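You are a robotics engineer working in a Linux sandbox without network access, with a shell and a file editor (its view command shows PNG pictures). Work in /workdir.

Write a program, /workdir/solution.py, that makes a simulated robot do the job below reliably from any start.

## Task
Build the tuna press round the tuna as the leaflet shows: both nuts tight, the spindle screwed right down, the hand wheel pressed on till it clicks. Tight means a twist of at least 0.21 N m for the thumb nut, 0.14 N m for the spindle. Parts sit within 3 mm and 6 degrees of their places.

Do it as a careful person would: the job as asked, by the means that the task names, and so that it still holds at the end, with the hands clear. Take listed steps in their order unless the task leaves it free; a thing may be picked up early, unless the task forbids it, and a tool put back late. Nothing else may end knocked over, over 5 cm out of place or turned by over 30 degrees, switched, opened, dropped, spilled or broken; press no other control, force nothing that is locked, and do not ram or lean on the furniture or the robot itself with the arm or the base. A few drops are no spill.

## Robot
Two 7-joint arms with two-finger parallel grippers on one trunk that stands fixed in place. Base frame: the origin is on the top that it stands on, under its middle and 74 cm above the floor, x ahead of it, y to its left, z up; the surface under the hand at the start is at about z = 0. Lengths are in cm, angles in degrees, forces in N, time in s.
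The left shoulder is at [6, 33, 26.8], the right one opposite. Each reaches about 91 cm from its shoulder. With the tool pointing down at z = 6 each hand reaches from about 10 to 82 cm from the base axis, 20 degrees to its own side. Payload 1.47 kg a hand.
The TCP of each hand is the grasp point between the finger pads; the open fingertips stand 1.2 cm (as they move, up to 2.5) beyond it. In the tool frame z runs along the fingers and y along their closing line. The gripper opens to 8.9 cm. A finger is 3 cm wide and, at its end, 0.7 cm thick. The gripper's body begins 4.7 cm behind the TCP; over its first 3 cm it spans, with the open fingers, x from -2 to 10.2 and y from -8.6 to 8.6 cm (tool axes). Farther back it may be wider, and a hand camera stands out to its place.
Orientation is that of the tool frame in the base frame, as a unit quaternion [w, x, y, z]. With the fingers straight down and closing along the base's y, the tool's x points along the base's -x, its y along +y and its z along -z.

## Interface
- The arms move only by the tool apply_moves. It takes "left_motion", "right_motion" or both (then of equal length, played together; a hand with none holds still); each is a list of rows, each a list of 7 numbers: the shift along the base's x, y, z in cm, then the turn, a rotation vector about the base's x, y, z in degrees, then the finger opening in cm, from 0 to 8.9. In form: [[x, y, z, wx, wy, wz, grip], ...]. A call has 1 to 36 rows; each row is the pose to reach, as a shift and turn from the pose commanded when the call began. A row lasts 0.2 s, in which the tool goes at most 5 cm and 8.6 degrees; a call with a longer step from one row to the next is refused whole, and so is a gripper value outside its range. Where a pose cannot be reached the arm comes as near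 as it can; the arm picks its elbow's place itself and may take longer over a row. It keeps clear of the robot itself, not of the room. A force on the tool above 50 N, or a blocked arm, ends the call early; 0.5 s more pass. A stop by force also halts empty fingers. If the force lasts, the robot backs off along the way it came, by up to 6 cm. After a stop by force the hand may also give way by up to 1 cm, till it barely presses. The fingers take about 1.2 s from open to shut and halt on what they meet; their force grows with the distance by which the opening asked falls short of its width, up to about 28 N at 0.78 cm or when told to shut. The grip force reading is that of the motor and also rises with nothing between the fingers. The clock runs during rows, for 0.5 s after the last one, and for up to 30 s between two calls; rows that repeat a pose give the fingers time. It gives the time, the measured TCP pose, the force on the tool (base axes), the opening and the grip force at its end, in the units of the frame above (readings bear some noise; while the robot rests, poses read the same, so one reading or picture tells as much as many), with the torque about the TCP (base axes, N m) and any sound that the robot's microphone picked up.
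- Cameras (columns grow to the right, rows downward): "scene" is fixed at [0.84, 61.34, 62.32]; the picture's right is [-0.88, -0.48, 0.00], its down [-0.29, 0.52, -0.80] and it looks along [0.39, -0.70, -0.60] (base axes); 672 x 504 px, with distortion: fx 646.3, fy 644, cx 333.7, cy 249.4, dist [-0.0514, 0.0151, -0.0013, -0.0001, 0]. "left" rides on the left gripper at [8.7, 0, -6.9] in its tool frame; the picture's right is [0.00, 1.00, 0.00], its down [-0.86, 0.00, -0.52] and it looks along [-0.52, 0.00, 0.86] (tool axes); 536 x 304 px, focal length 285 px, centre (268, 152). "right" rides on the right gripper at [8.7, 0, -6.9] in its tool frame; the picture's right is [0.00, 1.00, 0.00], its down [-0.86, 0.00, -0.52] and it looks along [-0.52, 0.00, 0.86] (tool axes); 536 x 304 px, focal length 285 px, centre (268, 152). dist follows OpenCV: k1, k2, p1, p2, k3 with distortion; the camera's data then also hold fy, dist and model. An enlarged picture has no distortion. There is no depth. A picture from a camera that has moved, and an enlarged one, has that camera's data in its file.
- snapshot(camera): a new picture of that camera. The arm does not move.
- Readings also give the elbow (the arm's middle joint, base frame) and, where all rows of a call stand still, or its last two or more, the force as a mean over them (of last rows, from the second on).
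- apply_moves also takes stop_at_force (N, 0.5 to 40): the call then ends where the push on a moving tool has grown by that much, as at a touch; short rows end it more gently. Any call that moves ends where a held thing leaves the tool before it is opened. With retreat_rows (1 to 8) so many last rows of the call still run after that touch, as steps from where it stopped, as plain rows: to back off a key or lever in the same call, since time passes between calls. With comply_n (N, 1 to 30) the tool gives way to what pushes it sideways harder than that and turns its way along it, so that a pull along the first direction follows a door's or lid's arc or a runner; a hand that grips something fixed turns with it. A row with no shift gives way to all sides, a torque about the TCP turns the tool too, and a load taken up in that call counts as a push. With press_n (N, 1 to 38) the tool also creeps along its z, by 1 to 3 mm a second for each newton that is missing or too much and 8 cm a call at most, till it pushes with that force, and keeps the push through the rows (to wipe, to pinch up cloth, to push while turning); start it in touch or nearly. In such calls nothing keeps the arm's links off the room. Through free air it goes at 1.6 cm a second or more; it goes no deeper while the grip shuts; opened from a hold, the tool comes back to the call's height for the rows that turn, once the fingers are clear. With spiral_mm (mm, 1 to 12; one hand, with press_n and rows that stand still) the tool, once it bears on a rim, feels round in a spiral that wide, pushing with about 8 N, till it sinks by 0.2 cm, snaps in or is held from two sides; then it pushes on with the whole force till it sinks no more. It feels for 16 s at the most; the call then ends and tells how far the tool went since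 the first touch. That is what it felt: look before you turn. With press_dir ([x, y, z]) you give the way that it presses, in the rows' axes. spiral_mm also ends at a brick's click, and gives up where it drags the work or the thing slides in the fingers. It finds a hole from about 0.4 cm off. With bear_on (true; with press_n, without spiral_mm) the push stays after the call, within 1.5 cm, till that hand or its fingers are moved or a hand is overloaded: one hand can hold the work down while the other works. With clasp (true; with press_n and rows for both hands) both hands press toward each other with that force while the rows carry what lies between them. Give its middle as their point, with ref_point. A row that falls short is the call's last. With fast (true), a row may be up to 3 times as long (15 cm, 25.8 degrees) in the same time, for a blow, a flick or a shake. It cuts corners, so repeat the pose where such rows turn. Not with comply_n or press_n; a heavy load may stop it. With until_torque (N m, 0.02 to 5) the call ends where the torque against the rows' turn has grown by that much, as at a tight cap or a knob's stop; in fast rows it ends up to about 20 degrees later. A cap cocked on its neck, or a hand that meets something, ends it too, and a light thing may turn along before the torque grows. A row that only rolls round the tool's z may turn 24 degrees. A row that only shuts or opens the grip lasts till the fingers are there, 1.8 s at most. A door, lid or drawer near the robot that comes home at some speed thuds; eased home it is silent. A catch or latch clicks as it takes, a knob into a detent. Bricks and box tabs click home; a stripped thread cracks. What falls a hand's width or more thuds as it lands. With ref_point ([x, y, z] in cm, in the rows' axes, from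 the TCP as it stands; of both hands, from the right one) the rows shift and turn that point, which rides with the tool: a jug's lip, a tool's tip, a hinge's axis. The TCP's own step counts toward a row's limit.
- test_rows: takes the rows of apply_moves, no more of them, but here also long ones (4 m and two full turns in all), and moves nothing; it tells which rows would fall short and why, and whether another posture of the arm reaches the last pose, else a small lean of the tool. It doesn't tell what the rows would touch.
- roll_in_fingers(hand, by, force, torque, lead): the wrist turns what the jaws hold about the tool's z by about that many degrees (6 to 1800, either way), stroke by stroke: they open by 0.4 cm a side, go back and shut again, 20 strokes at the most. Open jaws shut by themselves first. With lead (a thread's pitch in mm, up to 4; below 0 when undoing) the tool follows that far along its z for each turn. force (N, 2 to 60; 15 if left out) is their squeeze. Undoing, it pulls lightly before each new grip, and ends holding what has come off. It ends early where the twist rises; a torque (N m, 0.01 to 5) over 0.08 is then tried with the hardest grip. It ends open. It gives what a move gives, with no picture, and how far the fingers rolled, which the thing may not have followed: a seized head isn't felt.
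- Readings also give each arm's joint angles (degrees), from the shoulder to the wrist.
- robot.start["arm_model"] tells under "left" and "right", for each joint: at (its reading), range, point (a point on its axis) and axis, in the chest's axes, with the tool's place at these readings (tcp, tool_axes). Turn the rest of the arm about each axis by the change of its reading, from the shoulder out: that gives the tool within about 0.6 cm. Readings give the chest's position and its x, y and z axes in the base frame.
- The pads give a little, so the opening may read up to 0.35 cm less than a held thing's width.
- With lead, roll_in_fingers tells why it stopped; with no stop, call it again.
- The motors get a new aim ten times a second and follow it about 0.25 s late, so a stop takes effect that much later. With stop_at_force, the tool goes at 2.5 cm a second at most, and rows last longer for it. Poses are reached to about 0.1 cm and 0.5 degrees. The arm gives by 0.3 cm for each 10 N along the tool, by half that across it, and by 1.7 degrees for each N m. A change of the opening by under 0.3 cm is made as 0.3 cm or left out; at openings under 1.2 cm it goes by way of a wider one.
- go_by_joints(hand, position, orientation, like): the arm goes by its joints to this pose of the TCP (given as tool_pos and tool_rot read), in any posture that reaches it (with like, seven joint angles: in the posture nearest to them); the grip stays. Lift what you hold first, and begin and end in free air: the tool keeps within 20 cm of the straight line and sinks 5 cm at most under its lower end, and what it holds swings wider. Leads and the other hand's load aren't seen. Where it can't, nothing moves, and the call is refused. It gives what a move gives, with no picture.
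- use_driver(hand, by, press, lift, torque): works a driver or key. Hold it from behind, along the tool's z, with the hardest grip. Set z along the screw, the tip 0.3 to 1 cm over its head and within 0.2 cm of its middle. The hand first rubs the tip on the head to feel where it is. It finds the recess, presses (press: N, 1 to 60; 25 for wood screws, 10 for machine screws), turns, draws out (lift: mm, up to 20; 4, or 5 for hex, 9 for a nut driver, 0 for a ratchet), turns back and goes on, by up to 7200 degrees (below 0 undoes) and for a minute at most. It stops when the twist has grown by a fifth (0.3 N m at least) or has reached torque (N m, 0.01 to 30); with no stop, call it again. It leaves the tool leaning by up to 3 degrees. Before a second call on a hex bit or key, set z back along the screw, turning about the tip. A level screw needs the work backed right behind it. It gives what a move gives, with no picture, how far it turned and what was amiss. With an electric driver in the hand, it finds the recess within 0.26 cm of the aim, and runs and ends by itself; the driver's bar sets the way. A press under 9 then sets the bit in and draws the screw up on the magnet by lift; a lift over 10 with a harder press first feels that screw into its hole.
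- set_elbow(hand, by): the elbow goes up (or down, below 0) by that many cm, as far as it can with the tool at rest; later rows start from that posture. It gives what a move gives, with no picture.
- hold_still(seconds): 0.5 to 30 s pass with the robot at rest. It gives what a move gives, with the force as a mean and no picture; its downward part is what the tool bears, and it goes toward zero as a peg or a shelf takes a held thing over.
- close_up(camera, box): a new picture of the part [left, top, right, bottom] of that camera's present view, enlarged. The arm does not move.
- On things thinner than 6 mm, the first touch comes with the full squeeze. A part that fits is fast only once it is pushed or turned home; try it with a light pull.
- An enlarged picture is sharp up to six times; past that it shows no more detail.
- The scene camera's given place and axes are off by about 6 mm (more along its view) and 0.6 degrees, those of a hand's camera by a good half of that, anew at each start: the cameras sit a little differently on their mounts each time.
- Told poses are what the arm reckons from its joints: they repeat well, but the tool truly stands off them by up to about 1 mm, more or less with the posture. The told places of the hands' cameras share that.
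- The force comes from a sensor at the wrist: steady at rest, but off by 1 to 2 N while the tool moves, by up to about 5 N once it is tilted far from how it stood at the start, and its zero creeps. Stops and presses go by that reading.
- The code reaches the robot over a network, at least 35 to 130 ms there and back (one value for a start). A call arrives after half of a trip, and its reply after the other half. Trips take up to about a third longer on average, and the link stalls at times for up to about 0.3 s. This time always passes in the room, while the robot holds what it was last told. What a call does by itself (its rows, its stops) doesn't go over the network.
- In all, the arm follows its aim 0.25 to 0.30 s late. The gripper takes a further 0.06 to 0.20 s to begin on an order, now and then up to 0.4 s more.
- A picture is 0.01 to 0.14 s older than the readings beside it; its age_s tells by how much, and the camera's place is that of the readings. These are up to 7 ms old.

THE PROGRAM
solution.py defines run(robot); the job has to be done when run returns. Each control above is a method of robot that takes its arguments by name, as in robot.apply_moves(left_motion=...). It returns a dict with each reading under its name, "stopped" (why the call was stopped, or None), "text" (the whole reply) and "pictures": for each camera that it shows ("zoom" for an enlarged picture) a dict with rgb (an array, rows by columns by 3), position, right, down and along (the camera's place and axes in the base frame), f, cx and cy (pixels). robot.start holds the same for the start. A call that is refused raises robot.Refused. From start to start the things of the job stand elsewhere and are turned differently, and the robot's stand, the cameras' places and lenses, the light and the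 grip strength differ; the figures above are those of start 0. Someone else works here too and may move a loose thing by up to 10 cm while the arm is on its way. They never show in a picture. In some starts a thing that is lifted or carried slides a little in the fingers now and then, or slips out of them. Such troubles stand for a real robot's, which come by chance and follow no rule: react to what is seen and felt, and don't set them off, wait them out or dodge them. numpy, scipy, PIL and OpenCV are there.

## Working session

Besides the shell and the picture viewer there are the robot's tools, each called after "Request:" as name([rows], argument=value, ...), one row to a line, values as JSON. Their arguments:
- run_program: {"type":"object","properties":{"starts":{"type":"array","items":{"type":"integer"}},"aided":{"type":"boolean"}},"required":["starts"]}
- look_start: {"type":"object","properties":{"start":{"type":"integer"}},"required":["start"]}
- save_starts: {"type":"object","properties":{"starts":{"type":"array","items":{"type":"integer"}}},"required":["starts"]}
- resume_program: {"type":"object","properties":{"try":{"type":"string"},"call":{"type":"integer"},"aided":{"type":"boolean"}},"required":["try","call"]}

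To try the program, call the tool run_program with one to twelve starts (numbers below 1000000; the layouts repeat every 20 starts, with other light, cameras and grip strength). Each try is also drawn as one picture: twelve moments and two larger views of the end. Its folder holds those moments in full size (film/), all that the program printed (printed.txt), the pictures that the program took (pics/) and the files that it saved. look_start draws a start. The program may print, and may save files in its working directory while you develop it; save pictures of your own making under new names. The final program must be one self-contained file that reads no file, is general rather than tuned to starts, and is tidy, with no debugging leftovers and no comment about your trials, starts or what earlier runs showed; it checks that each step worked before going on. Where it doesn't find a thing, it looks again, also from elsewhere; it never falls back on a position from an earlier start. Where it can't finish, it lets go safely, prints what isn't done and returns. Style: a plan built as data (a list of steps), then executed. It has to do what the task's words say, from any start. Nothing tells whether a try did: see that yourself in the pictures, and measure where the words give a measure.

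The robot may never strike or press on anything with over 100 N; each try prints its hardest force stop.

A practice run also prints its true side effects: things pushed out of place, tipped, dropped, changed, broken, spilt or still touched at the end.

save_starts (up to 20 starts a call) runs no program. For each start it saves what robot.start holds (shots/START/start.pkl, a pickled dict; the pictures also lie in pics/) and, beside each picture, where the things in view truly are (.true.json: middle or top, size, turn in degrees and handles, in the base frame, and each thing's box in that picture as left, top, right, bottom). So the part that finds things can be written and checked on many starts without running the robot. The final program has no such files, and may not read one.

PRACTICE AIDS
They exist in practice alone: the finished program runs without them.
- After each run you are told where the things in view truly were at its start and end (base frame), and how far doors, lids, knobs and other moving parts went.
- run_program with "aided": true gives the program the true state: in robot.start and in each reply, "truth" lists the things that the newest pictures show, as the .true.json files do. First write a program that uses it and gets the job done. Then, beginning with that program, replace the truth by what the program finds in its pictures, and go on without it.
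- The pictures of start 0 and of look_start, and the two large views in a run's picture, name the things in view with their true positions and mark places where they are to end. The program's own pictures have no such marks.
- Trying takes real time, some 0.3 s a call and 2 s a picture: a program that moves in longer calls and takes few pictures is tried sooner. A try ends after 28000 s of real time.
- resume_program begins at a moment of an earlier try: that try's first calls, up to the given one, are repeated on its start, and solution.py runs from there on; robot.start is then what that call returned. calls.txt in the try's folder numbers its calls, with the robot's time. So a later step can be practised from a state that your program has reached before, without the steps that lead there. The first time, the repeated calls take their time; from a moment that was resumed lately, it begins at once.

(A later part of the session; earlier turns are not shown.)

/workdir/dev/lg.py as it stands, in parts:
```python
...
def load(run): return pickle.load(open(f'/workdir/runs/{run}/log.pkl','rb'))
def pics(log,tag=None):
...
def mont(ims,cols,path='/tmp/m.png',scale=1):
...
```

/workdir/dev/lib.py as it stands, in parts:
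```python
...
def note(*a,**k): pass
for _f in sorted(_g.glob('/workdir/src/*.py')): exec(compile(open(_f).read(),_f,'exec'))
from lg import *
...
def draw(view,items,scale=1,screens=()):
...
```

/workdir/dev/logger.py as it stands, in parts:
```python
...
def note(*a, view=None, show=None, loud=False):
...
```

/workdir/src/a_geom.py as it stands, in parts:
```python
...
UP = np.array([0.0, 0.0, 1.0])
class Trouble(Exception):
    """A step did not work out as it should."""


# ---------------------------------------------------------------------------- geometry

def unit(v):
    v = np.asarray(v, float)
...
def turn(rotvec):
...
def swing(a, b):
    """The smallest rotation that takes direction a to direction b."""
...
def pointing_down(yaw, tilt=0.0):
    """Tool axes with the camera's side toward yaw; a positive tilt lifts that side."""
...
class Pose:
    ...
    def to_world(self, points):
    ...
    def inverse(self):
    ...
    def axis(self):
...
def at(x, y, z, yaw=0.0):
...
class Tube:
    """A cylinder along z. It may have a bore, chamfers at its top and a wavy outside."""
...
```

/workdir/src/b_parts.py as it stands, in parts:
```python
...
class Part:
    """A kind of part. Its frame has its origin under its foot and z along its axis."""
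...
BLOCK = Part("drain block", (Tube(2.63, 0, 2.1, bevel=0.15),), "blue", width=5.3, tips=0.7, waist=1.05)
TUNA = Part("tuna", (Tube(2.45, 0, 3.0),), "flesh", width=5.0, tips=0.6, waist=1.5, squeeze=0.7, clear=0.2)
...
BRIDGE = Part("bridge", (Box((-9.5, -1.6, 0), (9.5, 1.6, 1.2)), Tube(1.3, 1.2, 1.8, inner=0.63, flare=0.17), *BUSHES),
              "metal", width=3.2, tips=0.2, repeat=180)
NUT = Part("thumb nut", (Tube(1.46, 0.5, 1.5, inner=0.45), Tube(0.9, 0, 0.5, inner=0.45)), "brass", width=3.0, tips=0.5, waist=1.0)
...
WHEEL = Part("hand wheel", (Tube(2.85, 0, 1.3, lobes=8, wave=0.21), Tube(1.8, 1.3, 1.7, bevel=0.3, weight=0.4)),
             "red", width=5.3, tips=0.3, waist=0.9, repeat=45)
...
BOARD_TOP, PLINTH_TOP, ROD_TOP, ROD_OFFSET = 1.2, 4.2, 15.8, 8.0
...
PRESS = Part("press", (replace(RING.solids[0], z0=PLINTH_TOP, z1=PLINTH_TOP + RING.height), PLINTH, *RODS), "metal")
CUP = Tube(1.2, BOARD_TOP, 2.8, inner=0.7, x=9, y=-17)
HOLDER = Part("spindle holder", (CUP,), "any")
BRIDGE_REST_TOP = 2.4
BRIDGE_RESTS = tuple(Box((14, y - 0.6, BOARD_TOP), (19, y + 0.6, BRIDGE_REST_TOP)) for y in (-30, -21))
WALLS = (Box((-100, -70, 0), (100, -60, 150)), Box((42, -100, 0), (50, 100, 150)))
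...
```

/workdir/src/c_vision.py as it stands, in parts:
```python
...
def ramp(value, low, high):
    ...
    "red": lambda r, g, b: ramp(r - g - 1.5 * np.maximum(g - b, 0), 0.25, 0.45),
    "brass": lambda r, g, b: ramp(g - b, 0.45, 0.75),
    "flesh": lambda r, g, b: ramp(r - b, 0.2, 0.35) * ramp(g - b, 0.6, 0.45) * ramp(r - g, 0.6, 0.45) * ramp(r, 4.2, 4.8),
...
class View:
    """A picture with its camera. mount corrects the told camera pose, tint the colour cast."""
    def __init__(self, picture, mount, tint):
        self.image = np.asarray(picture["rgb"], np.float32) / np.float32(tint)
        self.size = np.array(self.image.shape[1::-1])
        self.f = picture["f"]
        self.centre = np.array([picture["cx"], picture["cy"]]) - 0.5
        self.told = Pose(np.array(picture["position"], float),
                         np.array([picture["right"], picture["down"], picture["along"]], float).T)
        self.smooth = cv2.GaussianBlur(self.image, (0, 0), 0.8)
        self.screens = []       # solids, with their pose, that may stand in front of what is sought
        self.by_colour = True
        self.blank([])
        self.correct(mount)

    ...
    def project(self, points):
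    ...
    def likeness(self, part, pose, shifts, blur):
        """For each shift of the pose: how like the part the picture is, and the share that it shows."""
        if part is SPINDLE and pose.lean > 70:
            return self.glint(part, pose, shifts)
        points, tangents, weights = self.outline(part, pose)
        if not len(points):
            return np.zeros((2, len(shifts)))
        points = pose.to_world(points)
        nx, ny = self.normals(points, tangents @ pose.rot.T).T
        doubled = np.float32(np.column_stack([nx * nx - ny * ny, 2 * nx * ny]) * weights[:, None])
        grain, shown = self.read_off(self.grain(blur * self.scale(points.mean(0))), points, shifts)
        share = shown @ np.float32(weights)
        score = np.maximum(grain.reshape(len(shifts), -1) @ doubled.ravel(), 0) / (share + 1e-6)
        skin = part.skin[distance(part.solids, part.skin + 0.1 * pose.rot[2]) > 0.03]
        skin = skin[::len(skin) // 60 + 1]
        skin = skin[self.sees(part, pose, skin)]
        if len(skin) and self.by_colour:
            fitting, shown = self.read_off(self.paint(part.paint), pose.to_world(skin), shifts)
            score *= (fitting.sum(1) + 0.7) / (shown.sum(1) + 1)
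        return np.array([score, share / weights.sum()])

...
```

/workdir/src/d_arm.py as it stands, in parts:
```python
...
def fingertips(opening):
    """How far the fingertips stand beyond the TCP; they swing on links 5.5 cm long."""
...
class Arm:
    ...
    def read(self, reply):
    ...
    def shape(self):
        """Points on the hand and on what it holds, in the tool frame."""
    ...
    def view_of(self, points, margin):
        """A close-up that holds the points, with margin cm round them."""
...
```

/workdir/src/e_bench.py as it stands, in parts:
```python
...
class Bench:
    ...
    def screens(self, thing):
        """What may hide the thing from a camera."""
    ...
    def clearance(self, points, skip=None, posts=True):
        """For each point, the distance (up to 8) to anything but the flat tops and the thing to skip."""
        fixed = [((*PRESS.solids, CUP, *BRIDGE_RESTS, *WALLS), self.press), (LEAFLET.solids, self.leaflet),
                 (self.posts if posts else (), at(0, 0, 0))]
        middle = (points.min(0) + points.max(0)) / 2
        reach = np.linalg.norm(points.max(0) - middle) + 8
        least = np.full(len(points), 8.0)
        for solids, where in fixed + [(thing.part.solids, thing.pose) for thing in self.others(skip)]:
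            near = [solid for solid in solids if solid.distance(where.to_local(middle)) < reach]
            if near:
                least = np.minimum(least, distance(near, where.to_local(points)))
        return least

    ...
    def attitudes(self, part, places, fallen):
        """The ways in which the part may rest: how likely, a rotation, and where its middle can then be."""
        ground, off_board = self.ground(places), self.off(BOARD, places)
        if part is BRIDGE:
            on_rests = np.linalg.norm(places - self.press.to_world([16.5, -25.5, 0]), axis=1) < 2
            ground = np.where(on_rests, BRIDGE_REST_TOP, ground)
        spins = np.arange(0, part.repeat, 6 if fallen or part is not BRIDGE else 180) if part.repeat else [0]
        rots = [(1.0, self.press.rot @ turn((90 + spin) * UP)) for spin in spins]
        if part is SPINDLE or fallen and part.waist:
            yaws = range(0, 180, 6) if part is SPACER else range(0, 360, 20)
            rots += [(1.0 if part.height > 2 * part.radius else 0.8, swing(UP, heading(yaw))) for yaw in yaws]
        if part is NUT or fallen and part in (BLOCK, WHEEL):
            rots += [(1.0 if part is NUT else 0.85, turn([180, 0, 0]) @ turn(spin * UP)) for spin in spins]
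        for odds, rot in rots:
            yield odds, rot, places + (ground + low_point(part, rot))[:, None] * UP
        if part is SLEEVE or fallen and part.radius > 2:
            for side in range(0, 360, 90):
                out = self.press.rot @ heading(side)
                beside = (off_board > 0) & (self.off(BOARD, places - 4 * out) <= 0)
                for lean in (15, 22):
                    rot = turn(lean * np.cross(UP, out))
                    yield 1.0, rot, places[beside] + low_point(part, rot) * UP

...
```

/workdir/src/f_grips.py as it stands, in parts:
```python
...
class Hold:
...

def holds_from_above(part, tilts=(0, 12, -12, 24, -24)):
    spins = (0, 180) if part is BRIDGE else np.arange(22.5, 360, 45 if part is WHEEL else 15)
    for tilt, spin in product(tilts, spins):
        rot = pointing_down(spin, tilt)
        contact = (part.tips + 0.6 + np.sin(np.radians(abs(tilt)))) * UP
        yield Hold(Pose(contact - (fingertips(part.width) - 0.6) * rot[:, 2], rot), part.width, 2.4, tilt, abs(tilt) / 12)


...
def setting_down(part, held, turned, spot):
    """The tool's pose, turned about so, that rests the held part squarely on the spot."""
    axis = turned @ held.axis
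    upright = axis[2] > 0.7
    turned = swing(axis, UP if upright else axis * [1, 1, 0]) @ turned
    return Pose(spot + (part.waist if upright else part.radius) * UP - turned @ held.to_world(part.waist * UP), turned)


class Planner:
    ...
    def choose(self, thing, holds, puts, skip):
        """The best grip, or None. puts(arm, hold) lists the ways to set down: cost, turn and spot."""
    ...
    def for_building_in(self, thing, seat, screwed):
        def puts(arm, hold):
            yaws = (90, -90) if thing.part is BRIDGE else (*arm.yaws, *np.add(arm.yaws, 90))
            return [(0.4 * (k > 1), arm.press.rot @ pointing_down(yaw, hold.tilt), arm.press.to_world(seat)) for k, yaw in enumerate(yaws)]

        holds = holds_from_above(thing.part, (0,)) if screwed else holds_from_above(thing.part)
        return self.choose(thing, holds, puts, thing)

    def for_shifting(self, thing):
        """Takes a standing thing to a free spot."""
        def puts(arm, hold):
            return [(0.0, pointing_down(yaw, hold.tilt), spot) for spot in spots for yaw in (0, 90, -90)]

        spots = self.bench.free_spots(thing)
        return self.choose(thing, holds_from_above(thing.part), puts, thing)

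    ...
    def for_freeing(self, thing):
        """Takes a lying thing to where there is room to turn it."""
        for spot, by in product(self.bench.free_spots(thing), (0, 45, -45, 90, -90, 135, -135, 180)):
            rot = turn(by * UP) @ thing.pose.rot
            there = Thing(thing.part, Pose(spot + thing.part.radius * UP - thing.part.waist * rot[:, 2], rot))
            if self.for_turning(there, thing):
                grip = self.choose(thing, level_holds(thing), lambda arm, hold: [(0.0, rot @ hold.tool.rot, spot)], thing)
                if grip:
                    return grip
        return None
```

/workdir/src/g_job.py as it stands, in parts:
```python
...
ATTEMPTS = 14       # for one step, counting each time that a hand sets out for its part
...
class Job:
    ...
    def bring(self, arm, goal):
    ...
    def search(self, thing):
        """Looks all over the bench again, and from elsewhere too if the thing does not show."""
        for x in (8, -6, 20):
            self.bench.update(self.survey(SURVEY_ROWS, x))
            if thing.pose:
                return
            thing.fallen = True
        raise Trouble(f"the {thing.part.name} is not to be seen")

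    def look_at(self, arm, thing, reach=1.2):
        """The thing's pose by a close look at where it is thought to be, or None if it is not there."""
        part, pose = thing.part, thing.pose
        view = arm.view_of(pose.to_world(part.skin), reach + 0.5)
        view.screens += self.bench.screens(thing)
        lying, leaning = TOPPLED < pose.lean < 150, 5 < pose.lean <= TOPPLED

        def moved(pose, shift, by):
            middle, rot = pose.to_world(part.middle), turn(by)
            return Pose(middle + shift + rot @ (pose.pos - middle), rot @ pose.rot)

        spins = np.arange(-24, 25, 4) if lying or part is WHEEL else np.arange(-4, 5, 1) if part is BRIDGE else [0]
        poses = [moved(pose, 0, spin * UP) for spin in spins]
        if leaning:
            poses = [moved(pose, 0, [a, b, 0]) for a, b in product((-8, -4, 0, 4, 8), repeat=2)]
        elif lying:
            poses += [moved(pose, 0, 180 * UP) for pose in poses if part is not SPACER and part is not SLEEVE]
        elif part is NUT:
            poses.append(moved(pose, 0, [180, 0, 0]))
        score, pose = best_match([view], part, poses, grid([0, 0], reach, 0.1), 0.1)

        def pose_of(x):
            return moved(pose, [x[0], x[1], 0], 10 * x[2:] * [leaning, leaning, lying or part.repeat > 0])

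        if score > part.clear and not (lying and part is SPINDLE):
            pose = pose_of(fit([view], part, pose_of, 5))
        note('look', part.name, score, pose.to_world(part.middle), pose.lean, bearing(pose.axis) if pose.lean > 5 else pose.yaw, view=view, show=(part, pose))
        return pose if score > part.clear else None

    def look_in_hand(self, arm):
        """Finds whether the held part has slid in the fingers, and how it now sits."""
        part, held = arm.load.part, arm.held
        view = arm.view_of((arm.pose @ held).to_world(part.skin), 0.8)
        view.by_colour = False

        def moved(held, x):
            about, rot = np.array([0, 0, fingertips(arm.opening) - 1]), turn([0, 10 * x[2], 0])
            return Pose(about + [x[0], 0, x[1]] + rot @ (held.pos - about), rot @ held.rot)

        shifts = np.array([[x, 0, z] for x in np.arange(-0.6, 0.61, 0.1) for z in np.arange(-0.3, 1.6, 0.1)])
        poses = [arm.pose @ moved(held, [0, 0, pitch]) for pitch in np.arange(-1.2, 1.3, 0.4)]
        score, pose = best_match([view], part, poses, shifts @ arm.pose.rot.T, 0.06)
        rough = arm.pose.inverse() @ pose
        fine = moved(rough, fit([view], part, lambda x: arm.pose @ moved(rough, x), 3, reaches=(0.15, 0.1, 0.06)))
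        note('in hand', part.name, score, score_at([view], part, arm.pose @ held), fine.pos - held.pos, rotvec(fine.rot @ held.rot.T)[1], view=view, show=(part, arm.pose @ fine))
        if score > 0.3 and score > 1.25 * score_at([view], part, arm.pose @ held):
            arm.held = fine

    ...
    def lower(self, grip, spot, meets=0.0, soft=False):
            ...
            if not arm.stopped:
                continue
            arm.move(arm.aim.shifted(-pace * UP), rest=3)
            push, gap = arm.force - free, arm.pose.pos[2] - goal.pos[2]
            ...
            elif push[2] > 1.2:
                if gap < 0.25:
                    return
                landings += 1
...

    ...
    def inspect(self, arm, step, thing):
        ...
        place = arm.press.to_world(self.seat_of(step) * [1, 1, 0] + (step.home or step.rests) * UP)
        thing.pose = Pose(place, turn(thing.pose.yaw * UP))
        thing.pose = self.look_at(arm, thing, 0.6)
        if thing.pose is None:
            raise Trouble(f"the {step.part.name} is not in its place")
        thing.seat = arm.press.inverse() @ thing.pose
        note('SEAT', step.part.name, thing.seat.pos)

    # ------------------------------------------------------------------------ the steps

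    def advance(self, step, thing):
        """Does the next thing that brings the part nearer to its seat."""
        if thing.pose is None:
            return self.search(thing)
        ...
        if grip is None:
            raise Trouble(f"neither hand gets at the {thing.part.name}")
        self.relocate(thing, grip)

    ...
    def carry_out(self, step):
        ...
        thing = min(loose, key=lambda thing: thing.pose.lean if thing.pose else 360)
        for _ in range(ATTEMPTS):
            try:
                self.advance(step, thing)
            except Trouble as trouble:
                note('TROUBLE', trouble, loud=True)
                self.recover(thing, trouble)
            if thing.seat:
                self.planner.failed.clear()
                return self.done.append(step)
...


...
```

```bash
cd /workdir/runs/016_start1; ls | head -5; sed -n '16,175p' dbg.txt | cut -c1-210
```

```text
calls.txt
dbg.txt
film
film.png
log.pkl
  71 fetch drip dish right tilt 0 width 1.60 yaw 112.56 to [0.06 -0.09 4.20]
  76 look drip dish 0.68 [35.01 12.07 2.20] 0.00 90.06
  80 gripped 1.58 [0.30 -0.40 0.20] [0.02 -0.01 0.01]
  86 in hand drip dish 0.62 0.60 [-0.09 0.00 0.03] -0.25
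  88   over [0.03 -0.01 1.04] [0.00 0.00 -0.12]
  89   lower [0.01 0.01 0.01] [0.60 -0.10 1.20] stopped in row 10 (rig
  93 look drip dish 0.64 [31.08 -7.97 5.20] 0.00 112.47
  93 SEAT drip dish [0.03 0.03 4.20]
  93 fetch drain block left tilt 0 width 5.30 yaw -82.44 to [0.03 0.03 4.60]
 100 look drain block 0.61 [35.65 22.27 2.25] 0.00 90.06
 104 gripped 5.28 [-0.10 -0.60 -0.30] [0.01 -0.03 0.01]
 110 in hand drain block 0.57 0.54 [0.06 0.00 -0.04] -1.15
 112   over [0.01 -0.01 2.07] [-0.06 -0.15 -0.03]
 113   lower [0.00 0.02 0.01] [-0.20 -0.10 -0.10] 
 117 look drain block 0.69 [30.99 -7.91 5.65] 0.00 37.53
 117 SEAT drain block [-0.01 -0.00 4.60]
 117 fetch tuna left tilt 0 width 5.00 yaw 112.56 to [-0.01 -0.00 6.70]
 123 look tuna 0.56 [47.20 9.31 2.70] 0.00 90.06
 127 gripped 4.39 [-0.50 -0.80 -0.20] [0.03 -0.02 0.04]
 133 in hand tuna 0.41 0.18 [-1.08 0.00 0.63] -15.48
 135   over [0.03 0.00 0.49] [-0.08 0.03 -0.11]
 136   lower [0.02 0.03 -0.12] [0.00 0.00 -0.30] 
 143 centred [0.00 -0.00 -0.01] 4.72
 147 look tuna 0.25 [31.19 -8.04 8.20] 0.00 22.45
 147 SEAT tuna [0.19 -0.14 6.70]
 147 fetch sleeve left tilt 0 width 6.10 yaw 24.07 to [-0.01 -0.00 4.60]
 153 look sleeve 0.76 [52.29 21.10 4.09] 22.93 -0.94
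 157 gripped 6.01 [-0.10 -1.00 -0.30] [0.01 -0.04 0.03]
 163 in hand sleeve 0.48 0.45 [-0.07 0.00 0.25] 1.37
 165   over [0.06 -0.03 5.60] [-0.26 0.02 0.07]
 166   lower [-0.01 -0.03 3.58] [0.00 0.20 0.00] 
 167   lower [0.00 0.01 1.62] [0.00 -0.30 -0.10] 
 168   lower [0.04 -0.02 0.02] [-0.20 0.20 1.40] stopped in row 30 (lef
 172 look sleeve 0.58 [31.02 -7.90 7.77] 0.00 22.63
 172 SEAT sleeve [0.03 0.00 4.60]
 172 fetch plunger left tilt 0 width 1.80 yaw -82.44 to [0.03 0.00 9.70]
 178 look plunger 0.60 [27.51 -26.81 2.90] 0.00 90.06
 182 gripped 1.75 [-0.30 -0.50 -0.80] [0.05 0.01 -0.03]
 188 in hand plunger 0.54 0.52 [-0.03 0.00 0.13] 0.37
 190   over [0.02 0.03 1.75] [-0.04 0.11 -0.03]
 191   lower [-0.02 0.02 -0.02] [0.20 0.00 0.60] stopped in row 32 (lef
 195 look plunger 0.55 [30.97 -7.93 11.40] 0.00 37.53
 195 SEAT plunger [-0.03 -0.02 9.70]
 195 fetch spacer right tilt 0 width 2.00 yaw 112.56 to [0.05 7.91 4.20]
 200 look spacer 0.67 [40.08 -32.99 5.85] 0.00 90.06
 204 gripped 2.01 [0.30 0.00 0.20] [0.02 0.05 -0.03]
 209 in hand spacer 0.67 0.61 [-0.21 -0.00 0.30] 1.32
 211   over [0.01 0.01 12.11] [-0.02 0.26 -0.23]
 212   lower [0.00 0.02 10.14] [0.00 0.00 -0.10] 
 213   lower [0.00 0.06 8.14] [0.20 0.10 -0.40] 
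 214   lower [0.02 0.03 6.10] [0.30 0.30 -0.10] 
 215   lower [0.02 0.05 4.15] [0.20 0.40 0.10] 
 216   lower [0.01 0.04 2.13] [0.20 0.30 -0.10] 
 217   lower [0.00 0.02 0.10] [-0.10 0.00 -0.10] 
 221 look spacer 0.66 [31.07 0.03 8.85] 0.00 112.37
 221 SEAT spacer [0.02 8.02 4.20]
 221 fetch spacer right tilt 0 width 2.00 yaw 112.56 to [0.06 -8.09 4.20]
 225 look spacer 0.68 [40.07 -38.98 5.85] 0.00 90.06
 229 gripped 2.01 [0.50 0.20 0.00] [-0.01 -0.01 0.03]
 234 in hand spacer 0.67 0.61 [-0.13 -0.00 0.25] 1.48
 236   over [0.02 -0.01 12.12] [-0.06 0.15 0.13]
 237   lower [0.03 0.01 10.13] [0.60 0.40 -0.20] 
 238   lower [0.02 0.04 8.10] [0.30 0.50 -0.10] 
 239   lower [0.01 0.04 6.10] [0.30 0.20 -0.40] 
 240   lower [0.03 0.06 4.06] [0.60 0.20 -0.10] 
 241   lower [0.01 0.05 2.15] [0.60 0.00 -0.40] 
 242   lower [-0.04 0.04 0.09] [0.30 0.30 -0.20] 
 246 look spacer 0.62 [31.13 -16.00 8.85] 0.00 112.73
 246 SEAT spacer [0.06 -8.01 4.20]
 246 fetch bridge right tilt 0 width 3.20 yaw 90.06 to [0.06 -0.09 13.50]
 251 look bridge 0.67 [47.59 -33.44 3.30] 0.00 90.03
 255 gripped 3.20 [0.80 -0.10 0.10] [0.01 0.05 0.00]
 260 in hand bridge 0.43 0.44 [-0.09 0.00 0.04] -1.53
 262   over [0.04 0.01 2.80] [0.00 0.00 -0.10]
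 263   lower [-0.03 -0.01 0.75] [-0.30 0.00 0.10] 
 264   lower [-0.02 0.01 0.02] [0.00 0.20 0.00] stopped in row 8 (righ
 268 look bridge 0.60 [31.10 -7.91 14.40] 0.00 90.03
 268 SEAT bridge [0.04 0.09 13.50]
 268 fetch thumb nut left tilt 0 width 3.00 yaw -127.44 to [-0.00 8.00 15.45]
 274 look thumb nut 0.70 [26.28 -34.84 1.95] 0.00 90.06
 278 gripped 2.97 [-0.80 0.10 -1.00] [0.03 -0.02 -0.03]
 283 in hand thumb nut 0.64 0.60 [-0.17 0.00 0.19] -0.51
 285   over [-0.03 -0.04 0.84] [-0.09 0.21 0.12]
 286   lower [-0.02 -0.04 0.04] [0.20 -0.20 1.00] stopped in row 9 (left
 287   roll 0.25 None ['fingers rolled: 720.0', 'strokes: 5']
 288   roll 0.55 None ['fingers rolled: 720.0', 'strokes: 5']
 289   roll 0.78 None ['fingers rolled: 720.0', 'strokes: 5']
 290   roll 0.78 the twist at the wrist rose to the torque asked for ['fingers rolled: 1.0', 'strokes: 2', 'stopped: the twist at the wrist rose to the torque asked for']
 294 look thumb nut 0.65 [30.96 0.07 15.45] 0.00 73.38
 294 SEAT thumb nut [-0.03 7.97 14.70]
 294 fetch thumb nut right tilt -12 width 3.00 yaw -82.44 to [1.96 -34.00 1.20]
 300 look thumb nut 0.23 [26.00 -41.95 1.95] 0.00 90.06
 300 TROUBLE the thumb nut is not where it was
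 326 still there hand wheel 0.72
 326 still there spindle 0.70
 326 spot thumb nut 0.53 [26.00 -41.15 1.95] 180.00
 326 TROUBLE neither hand gets at the thumb nut
 349 still there hand wheel 0.73
 349 still there spindle 0.69
 349 spot thumb nut 0.52 [26.00 -41.15 1.95] 180.00
 349 TROUBLE neither hand gets at the thumb nut
 372 still there hand wheel 0.72
 372 still there spindle 0.69
 372 spot thumb nut 0.52 [26.00 -41.15 1.95] 180.00
 372 TROUBLE neither hand gets at the thumb nut
 395 still there hand wheel 0.73
 395 still there spindle 0.70
 395 spot thumb nut 0.54 [25.75 -41.15 1.95] 180.00
 395 TROUBLE neither hand gets at the thumb nut
 418 still there hand wheel 0.73
 418 still there spindle 0.70
 418 spot thumb nut 0.53 [26.00 -41.15 1.95] 180.00
 418 TROUBLE neither hand gets at the thumb nut
 441 still there hand wheel 0.73
 441 still there spindle 0.69
 441 spot thumb nut 0.53 [25.75 -41.15 1.95] 180.00
 441 TROUBLE neither hand gets at the thumb nut
 464 still there hand wheel 0.71
 464 still there spindle 0.71
 464 spot thumb nut 0.53 [26.00 -41.15 1.95] 180.00
```

View /workdir/runs/016_start1/film.png

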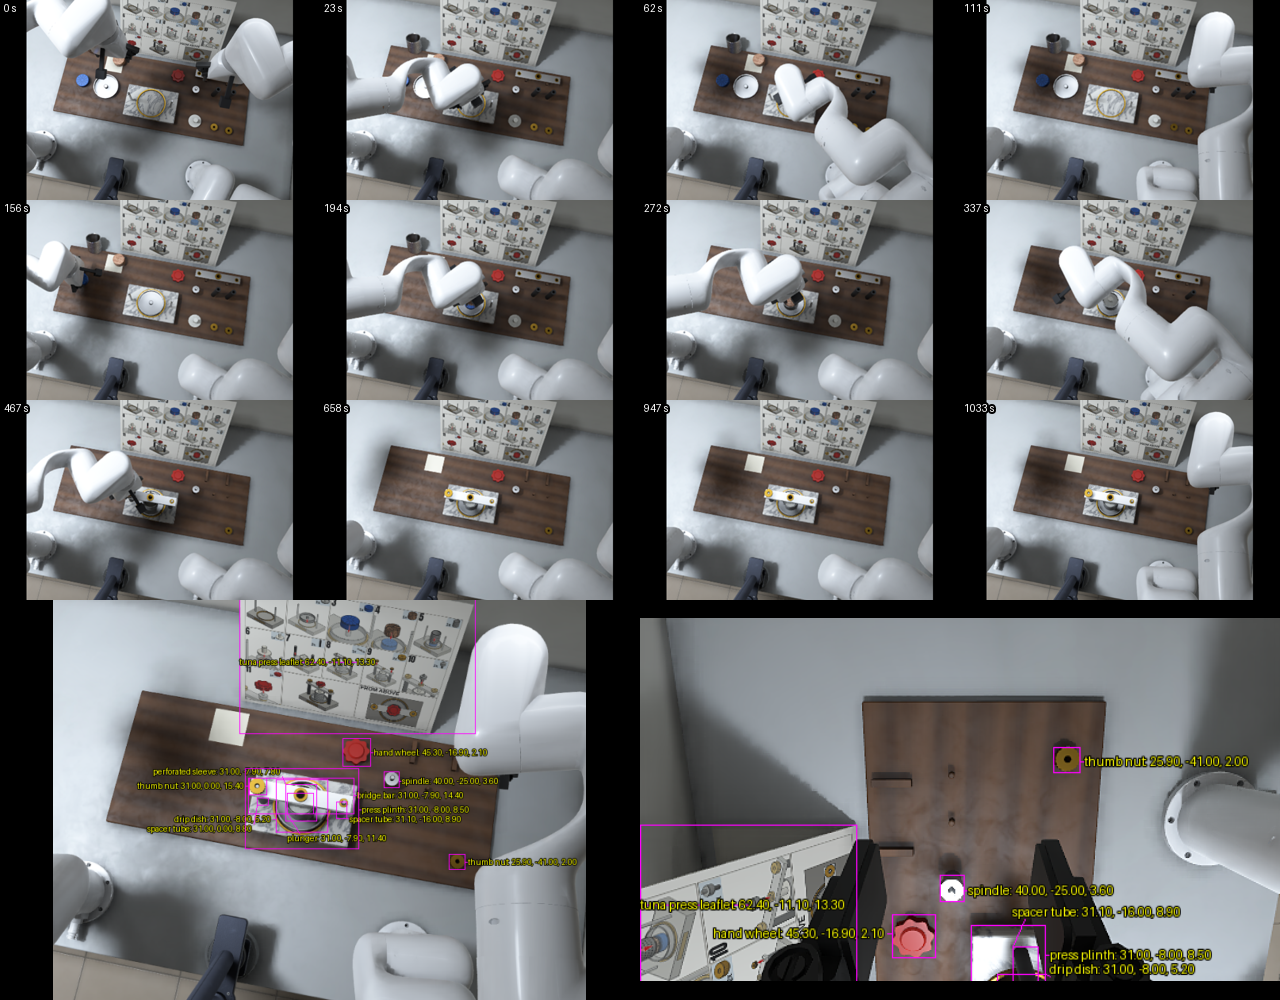

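```bash
cd /workdir/runs; sed -n '/fetch thumb nut/,+14p' 016_start0/dbg.txt | cut -c1-200 | head -24; cat > /workdir/dev/mv.py <<'E'
import sys; sys.path.insert(0,'/workdir/dev')
from lg import *
# mv.py cols RUN:call ...
ims=[]
for a in sys.argv[2:]:
    r,cs=a.split(':')
    for c in cs.split(','): ims.append(np.array(Image.open(f'/workdir/runs/{r}/v{int(c):04d}.jpg')))
mont(ims,int(sys.argv[1]))
E
python3 /workdir/dev/mv.py 3 016_start1:300,294,133,147,209,283 016_start0:294,283,147
```

```text
 269 fetch thumb nut right tilt 0 width 3.00 yaw 112.56 to [-0.17 7.96 15.45]
 274 look thumb nut 0.65 [35.33 -43.02 1.95] 0.00 90.06
 278 gripped 3.00 [-0.10 0.10 -0.10] [0.01 -0.01 0.00]
 283 in hand thumb nut 0.62 0.59 [-0.23 0.00 0.22] -1.05
 285   over [-0.00 -0.02 0.86] [-0.11 0.04 -0.14]
 286   lower [0.04 0.07 0.01] [0.90 2.00 -0.10] stopped in row 9 (righ
 287   roll 0.22 None ['fingers rolled: 720.0', 'strokes: 5']
 288   roll 0.54 None ['fingers rolled: 720.0', 'strokes: 5']
 289   roll 0.81 None ['fingers rolled: 720.0', 'strokes: 5']
 290   roll 0.84 the twist at the wrist rose to the torque asked for ['fingers rolled: 17.0', 'strokes: 2', 'stopped: the twist at the wrist rose to the torque asked for']
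 294 look thumb nut 0.17 [30.80 0.02 15.45] 0.00 -90.74
 294 TROUBLE the thumb nut is not in its place
 319 still there hand wheel 0.68
 319 still there thumb nut 0.71
 319 still there spindle 0.44Traceback (most recent call last):
  File "/workdir/dev/mv.py", line 7, in <module>
    for c in cs.split(','): ims.append(np.array(Image.open(f'/workdir/runs/{r}/v{int(c):04d}.jpg')))
                                                ~~~~~~~~~~^^^^^^^^^^^^^^^^^^^^^^^^^^^^^^^^^^^^^^^^
    fp = builtins.open(filename, "rb")
FileNotFoundError: [Errno 2] No such file or directory: '/workdir/runs/016_start0/v0147.jpg'
```

View /tmp/m.png

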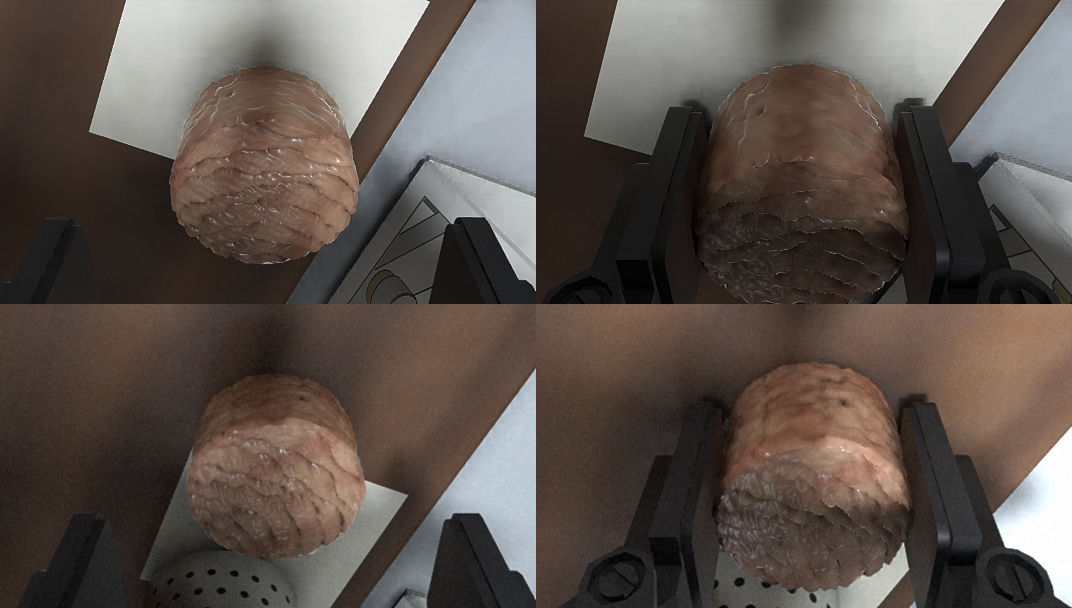

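```bash
cd /workdir/runs; ls 016_start0/*.jpg | xargs -n1 basename | tr '\n' ' '; python3 /workdir/dev/mv.py 3 016_start1:300,294,133,147,209,283 016_start0:294,283,274
```

```text
v0076.jpg v0086.jpg v0093.jpg v0100.jpg v0110.jpg v0118.jpg v0124.jpg v0134.jpg v0148.jpg v0153.jpg v0163.jpg v0172.jpg v0178.jpg v0188.jpg v0195.jpg v0200.jpg v0209.jpg v0222.jpg v0226.jpg v0235.jpg v0247.jpg v0252.jpg v0261.jpg v0269.jpg v0274.jpg v0283.jpg v0294.jpg 
```

View /tmp/m.png

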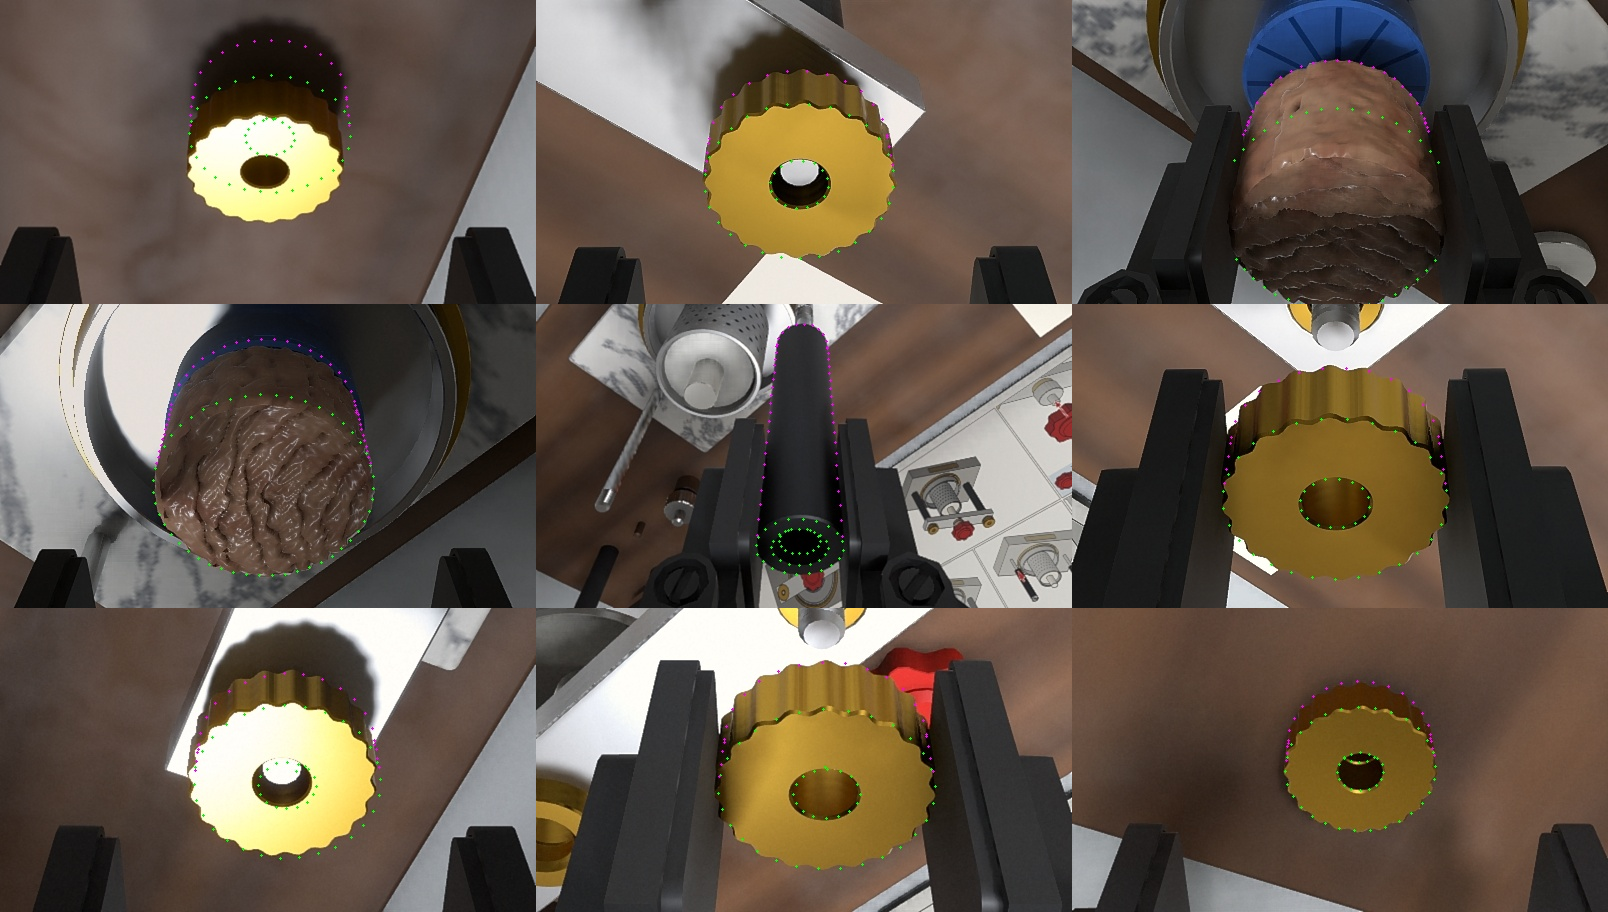

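```bash
cd /workdir/dev; cat > t20.py <<'E'
from lib import *
l=load('016_start1'); P=pics(l)
ims=[]
PEG=Part('p',(Tube(0.35,1.2,2.4,x=9,y=-25),Tube(0.35,1.2,2.4,x=9,y=-31),CUP,*BRIDGE_RESTS),'any')
for p in P:
    if p['i'] in (209,234,251,260,461,464):
        v=View(p,np.array([0.1,0,-0.02,-0.35,-0.03,0]),np.ones(3))
        uv=v.project(np.array([40.06,-35,2.]))
        im=draw(v,[(PEG,at(31.06,-7.99,0))],3)
        u0=int(np.clip(uv[0]*3-250,0,im.shape[1]-500)); v0=int(np.clip(uv[1]*3-200,0,im.shape[0]-400))
        ims.append(im[v0:v0+400,u0:u0+500])
mont(ims,3)
E
python3 t20.py
```

```text
(no output)
```

View /tmp/m.png

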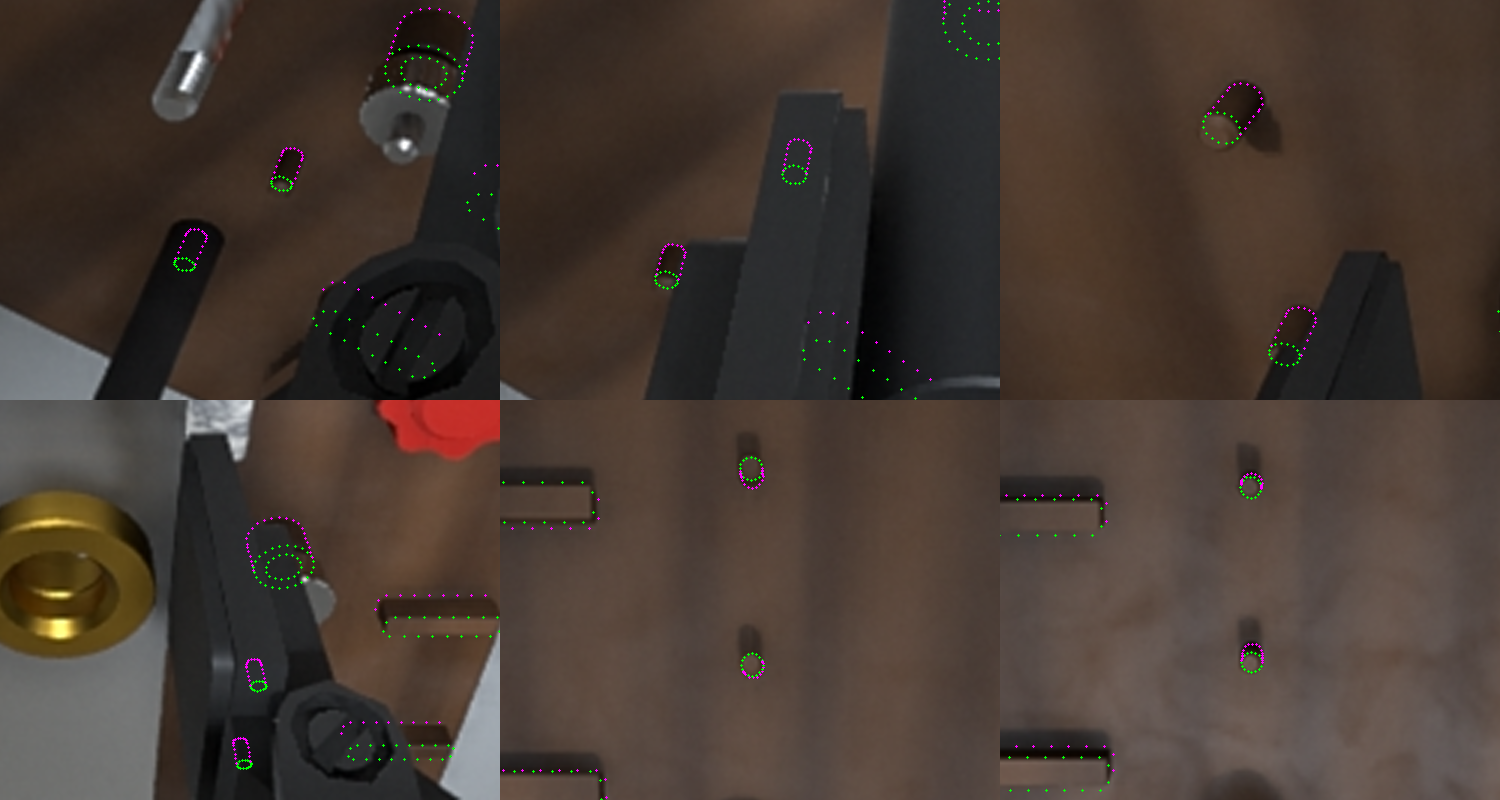

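```bash
cd /workdir && python3 - <<'E'
def sub(p,*pairs):
    p='/workdir/src/'+p; s=open(p).read()
    for a,b in zip(pairs[::2],pairs[1::2]):
        assert s.count(a)==1,(p,a,s.count(a))
        s=s.replace(a,b)
    open(p,'w').write(s)
open('/workdir/dev/sub.py','w').write('''def sub(p,*pairs):
    p='/workdir/src/'+p; s=open(p).read()
    for a,b in zip(pairs[::2],pairs[1::2]):
        assert s.count(a)==1,(p,a,s.count(a))
        s=s.replace(a,b)
    open(p,'w').write(s)
''')
sub('b_parts.py','''HOLDER = Part("spindle holder", (CUP,), "any")
''','''PINS = tuple(Tube(0.35, BOARD_TOP, 2.4, x=9, y=y) for y in (-25, -31))
''')
sub('c_vision.py','''"brass": lambda r, g, b: ramp(g - b, 0.45, 0.75),''','''"brass": lambda r, g, b: np.maximum(ramp(g - b, 0.45, 0.75), ramp(g, 5.2, 5.4) * (0.4 + 0.6 * ramp(g - b, 0.1, 0.3))),''',
'''        self.by_colour = True
''','''        self.by_colour = 1.0    # how much the paint counts beside the edges
''',
'''            score *= (fitting.sum(1) + 0.7) / (shown.sum(1) + 1)
''','''            score *= 1 - self.by_colour * (1 - (fitting.sum(1) + 0.7) / (shown.sum(1) + 1))
''')
sub('e_bench.py','(*PRESS.solids, CUP, *BRIDGE_RESTS, *WALLS)','(*PRESS.solids, CUP, *PINS, *BRIDGE_RESTS, *WALLS)',
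'''        if part is NUT or fallen and part in (BLOCK, WHEEL):
            rots += [(1.0 if part is NUT else 0.85, turn([180, 0, 0]) @ turn(spin * UP)) for spin in spins]
''','''        if part is NUT or fallen and part is WHEEL:
            rots += [(0.85, turn([180, 0, 0]) @ turn(spin * UP)) for spin in spins]
''')
sub('f_grips.py','''def holds_from_above(part, tilts=(0, 12, -12, 24, -24)):
    spins = (0, 180) if part is BRIDGE else np.arange(22.5, 360, 45 if part is WHEEL else 15)
    for tilt, spin in product(tilts, spins):
        rot = pointing_down(spin, tilt)
        contact = (part.tips + 0.6 + np.sin(np.radians(abs(tilt)))) * UP
        yield Hold(Pose(contact - (fingertips(part.width) - 0.6) * rot[:, 2], rot), part.width, 2.4, tilt, abs(tilt) / 12)
''','''def holds_from_above(thing, tilts=(0, 12, -12, 24, -24)):
    """Holds for a part that stands on its foot, or on its head."""
    part, flipped = thing.part, thing.pose.lean > 90
    stance = Pose(part.height * UP, turn([180, 0, 0])) if flipped else at(0, 0, 0)
    spins = (0, 180) if part is BRIDGE else np.arange(22.5, 360, 45 if part is WHEEL else 15)
    for tilt, spin in product(tilts, spins):
        rot = pointing_down(spin, tilt)
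        contact = ((0.2 if flipped else part.tips) + 0.6 + np.sin(np.radians(abs(tilt)))) * UP
        tool = Pose(contact - (fingertips(part.width) - 0.6) * rot[:, 2], rot)
        yield Hold(stance @ tool, part.width, 2.4, tilt, abs(tilt) / 12)
''',
'''    upright = axis[2] > 0.7
    turned = swing(axis, UP if upright else axis * [1, 1, 0]) @ turned
    return Pose(spot + (part.waist if upright else part.radius) * UP - turned @ held.to_world(part.waist * UP), turned)
''','''    if abs(axis[2]) < 0.7:
        squared, height = axis * [1, 1, 0], part.radius
    else:
        squared, height = (UP, part.waist) if axis[2] > 0 else (-UP, part.height - part.waist)
    turned = swing(axis, squared) @ turned
    return Pose(spot + height * UP - turned @ held.to_world(part.waist * UP), turned)
''',
'holds = holds_from_above(thing.part, (0,)) if screwed else holds_from_above(thing.part)','holds = holds_from_above(thing, (0,)) if screwed else holds_from_above(thing)',
'return self.choose(thing, holds_from_above(thing.part), puts, thing)','return self.choose(thing, holds_from_above(thing), puts, thing)',
'''        """Takes a lying thing to where there is room to turn it."""
''','''        """Takes a toppled thing to where there is room to turn it."""
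        if thing.pose.lean > 150:
            return self.for_shifting(thing)
''')
sub('g_job.py','''        view.screens += self.bench.screens(thing)
''','''        view.screens += self.bench.screens(thing)
        view.by_colour = 0.5
''',
'''    def look_in_hand(self, arm):
        """Finds whether the held part has slid in the fingers, and how it now sits."""
        part, held = arm.load.part, arm.held
        view = arm.view_of((arm.pose @ held).to_world(part.skin), 0.8)
        view.by_colour = False
''','''    def look_in_hand(self, arm):
        """Finds whether the held part has slid in the fingers, and how it now sits."""
        part, held = arm.load.part, arm.held
        view = arm.view_of((arm.pose @ held).to_world(part.skin), 0.8)
        view.by_colour = 0.0
''',
'''        if score > 0.3 and score > 1.25''','''        if part is not TUNA and score > 0.3 and score > 1.25''',
'''                if gap < 0.25:
''','''                if gap < 0.25 or not meets:
''',
'''        thing.pose = Pose(place, turn(thing.pose.yaw * UP))
        thing.pose = self.look_at(arm, thing, 0.6)
        if thing.pose is None:
            raise Trouble(f"the {step.part.name} is not in its place")
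        thing.seat = arm.press.inverse() @ thing.pose
        note('SEAT', step.part.name, thing.seat.pos)
''','''        thing.pose = Pose(place, turn(thing.pose.yaw * UP))
        seen = self.look_at(arm, thing, 0.6)
        for yaw in arm.yaws:
            if seen is None:
                self.bring(arm, Pose(place + (thing.part.height + 7) * UP, arm.press.rot @ pointing_down(yaw)))
                seen = self.look_at(arm, thing, 0.6)
        thing.pose = seen
        if seen is None:
            raise Trouble(f"the {step.part.name} is not in its place")
        thing.seat = arm.press.inverse() @ seen
        note('SEAT', step.part.name, thing.seat.pos)
''',
'''        for _ in range(ATTEMPTS):
            try:
                self.advance(step, thing)
            except Trouble as trouble:
                note('TROUBLE', trouble, loud=True)
''','''        for _ in range(ATTEMPTS):
            try:
                self.advance(step, thing)
            except Trouble as trouble:
                note('TROUBLE', trouble, loud=True)
                if isinstance(trouble, Hopeless):
                    raise
''',
'''raise Trouble(f"neither hand gets at''','''raise Hopeless(f"neither hand gets at''',
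'''        raise Trouble(f"the {thing.part.name} is not to be seen")''','''        raise Hopeless(f"the {thing.part.name} is not to be seen")''')
sub('a_geom.py','''    """A step did not work out as it should."""
''','''    """A step did not work out as it should."""


class Hopeless(Trouble):
    """Trying again would not help."""
''')
E
dev/build.sh dev/logger.py; cd dev; sed -i 's/b.sighting(th,vs,False)/b.sighting(th,vs)/' t6.py; cat t6.py; export OMP_NUM_THREADS=1; (python3 t6.py 0 > /tmp/a0.txt 2>&1 &) ; python3 t6.py 1 > /tmp/a1.txt 2>&1; sleep 10; cat /tmp/a0.txt /tmp/a1.txt | cut -c1-200
```

```text
from lib import *
import time,sys
out={}; B=pickle.load(open('bear.pkl','rb'))
for s in range(int(sys.argv[1]),20,2):
    b,vs,T,_=scene(s); t0=time.time(); b.place_leaflet(vs)
    lf=[t['centre'] for t in T if 'leaflet' in t['name']][0]; out.setdefault('leaflet',[]).append(str((b.leaflet.pos[1]-lf[1]).round(1)))
    inv={v:k for k,v in NAMES.items()}
    for part in (BRIDGE,DISH,BLOCK,TUNA,SLEEVE,PLUNGER,WHEEL,NUT,NUT,SPACER,SPACER,SPINDLE):
        th=Thing(part); sc,th.pose=b.sighting(th,vs); b.things.append(th)
        if th.pose is None: out.setdefault(part.name,[]).append(f'NONE{s}'); continue
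        t=min([t for t in T if t['name']==inv[part]],key=lambda t:np.linalg.norm(t['centre']-th.middle)); e=np.linalg.norm(t['centre']-th.middle)
        bad=e>.6 or abs(th.pose.lean-t['tilt'])>10 or (t['tilt']==90 and abs(wrap(bearing(th.pose.axis)-B[s]))>20)
        out.setdefault(part.name,[]).append(f"{int(100*sc)}"+(f"!{s}:{e:.1f}" if bad else ''))
    out.setdefault('t',[]).append(f'{time.time()-t0:.0f}')
    for part in (SPACER,SPINDLE):
        sc,p=b.sighting(Thing(part),vs); out.setdefault('false '+part.name,[]).append(str(int(100*sc))+(str(b.press.to_local(p.pos).round().astype(int)) if sc>.3 else ''))
for n,a in out.items(): print(n,' '.join(a))
leaflet 0.1 -0.2 0.2 0.1 -0.5 0.0 0.0 0.0 0.0 -0.3
bridge 68 63 69 70 62 67 68 71 70 68
drip dish 74 75 78 72 66 79 73 73 75 69
drain block 39 44 48 69 54!8:0.7 59 70 44 48 46
tuna 61 58 69 51 56 65 43 55 59 57
sleeve 79 60 74 60 72 71 81 68 79 78
plunger 73 79 71 68 56 69 63 71 78 66
hand wheel 71 61 77 69 73 72 74 72 71 67
thumb nut 78 56 56 55 58 52 68 60 76 43 71 56 75 65 68 62!14:0.2 68 61 69 64
spacer 94 78 55 55 64 57 85 52 56 50 63 58 53 32 63 56 60 52 68 60
spindle 47 66 57 74 76 47 53 65 40 58
t 23 24 21 21 20 20 21 19 19 20
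false spacer 24 21 18 20 15 24 23 38[ 8 -6  1] 30[ 8 -5  1] 24
false spindle 41[11 22  3] 29 30[11 18  3] 35[21 21  1] 32[ 21 -11   1] 26 31[-11  36   0] 27 34[-10  -2   0] 30[15 23  3]
leaflet -0.2 -0.2 0.2 0.4 0.0 0.0 0.0 0.0 0.0 -0.0
bridge 73 73 66 64 64 68 68 60 72 66
drip dish 78 74 74 70 71 68 76 72 78 71
drain block 36 36 45 60 41 70 52 48 72 49
tuna 63 56 60 63 65 65 55 67 57 61
sleeve 60 49!3:0.7 73 54 79 80 68 66 78 81
plunger 70 68 67 71 70 73 71 68 68 65
hand wheel 67 54 68 56 59 76 76 72 71 79
thumb nut 69 56 62 57 72 58 54 48 59 47 67 58 66 62 79 64 77 73 66 56
spacer 61 57 58 51 56 51 64 59 73 58 58 52 72 62 60 42 61 58 45 40
spindle 74 72 68 62 59 36 49 53 74 50
t 22 24 22 22 20 22 20 20 19 21
false spacer 21 22 20 18 17 27 18 19 21 16
false spindle 28 39[21 -9  1] 55[18 15  3] 30[21 20  1] 28 35[21 15  1] 29 26 31[21 16  1] 27
```

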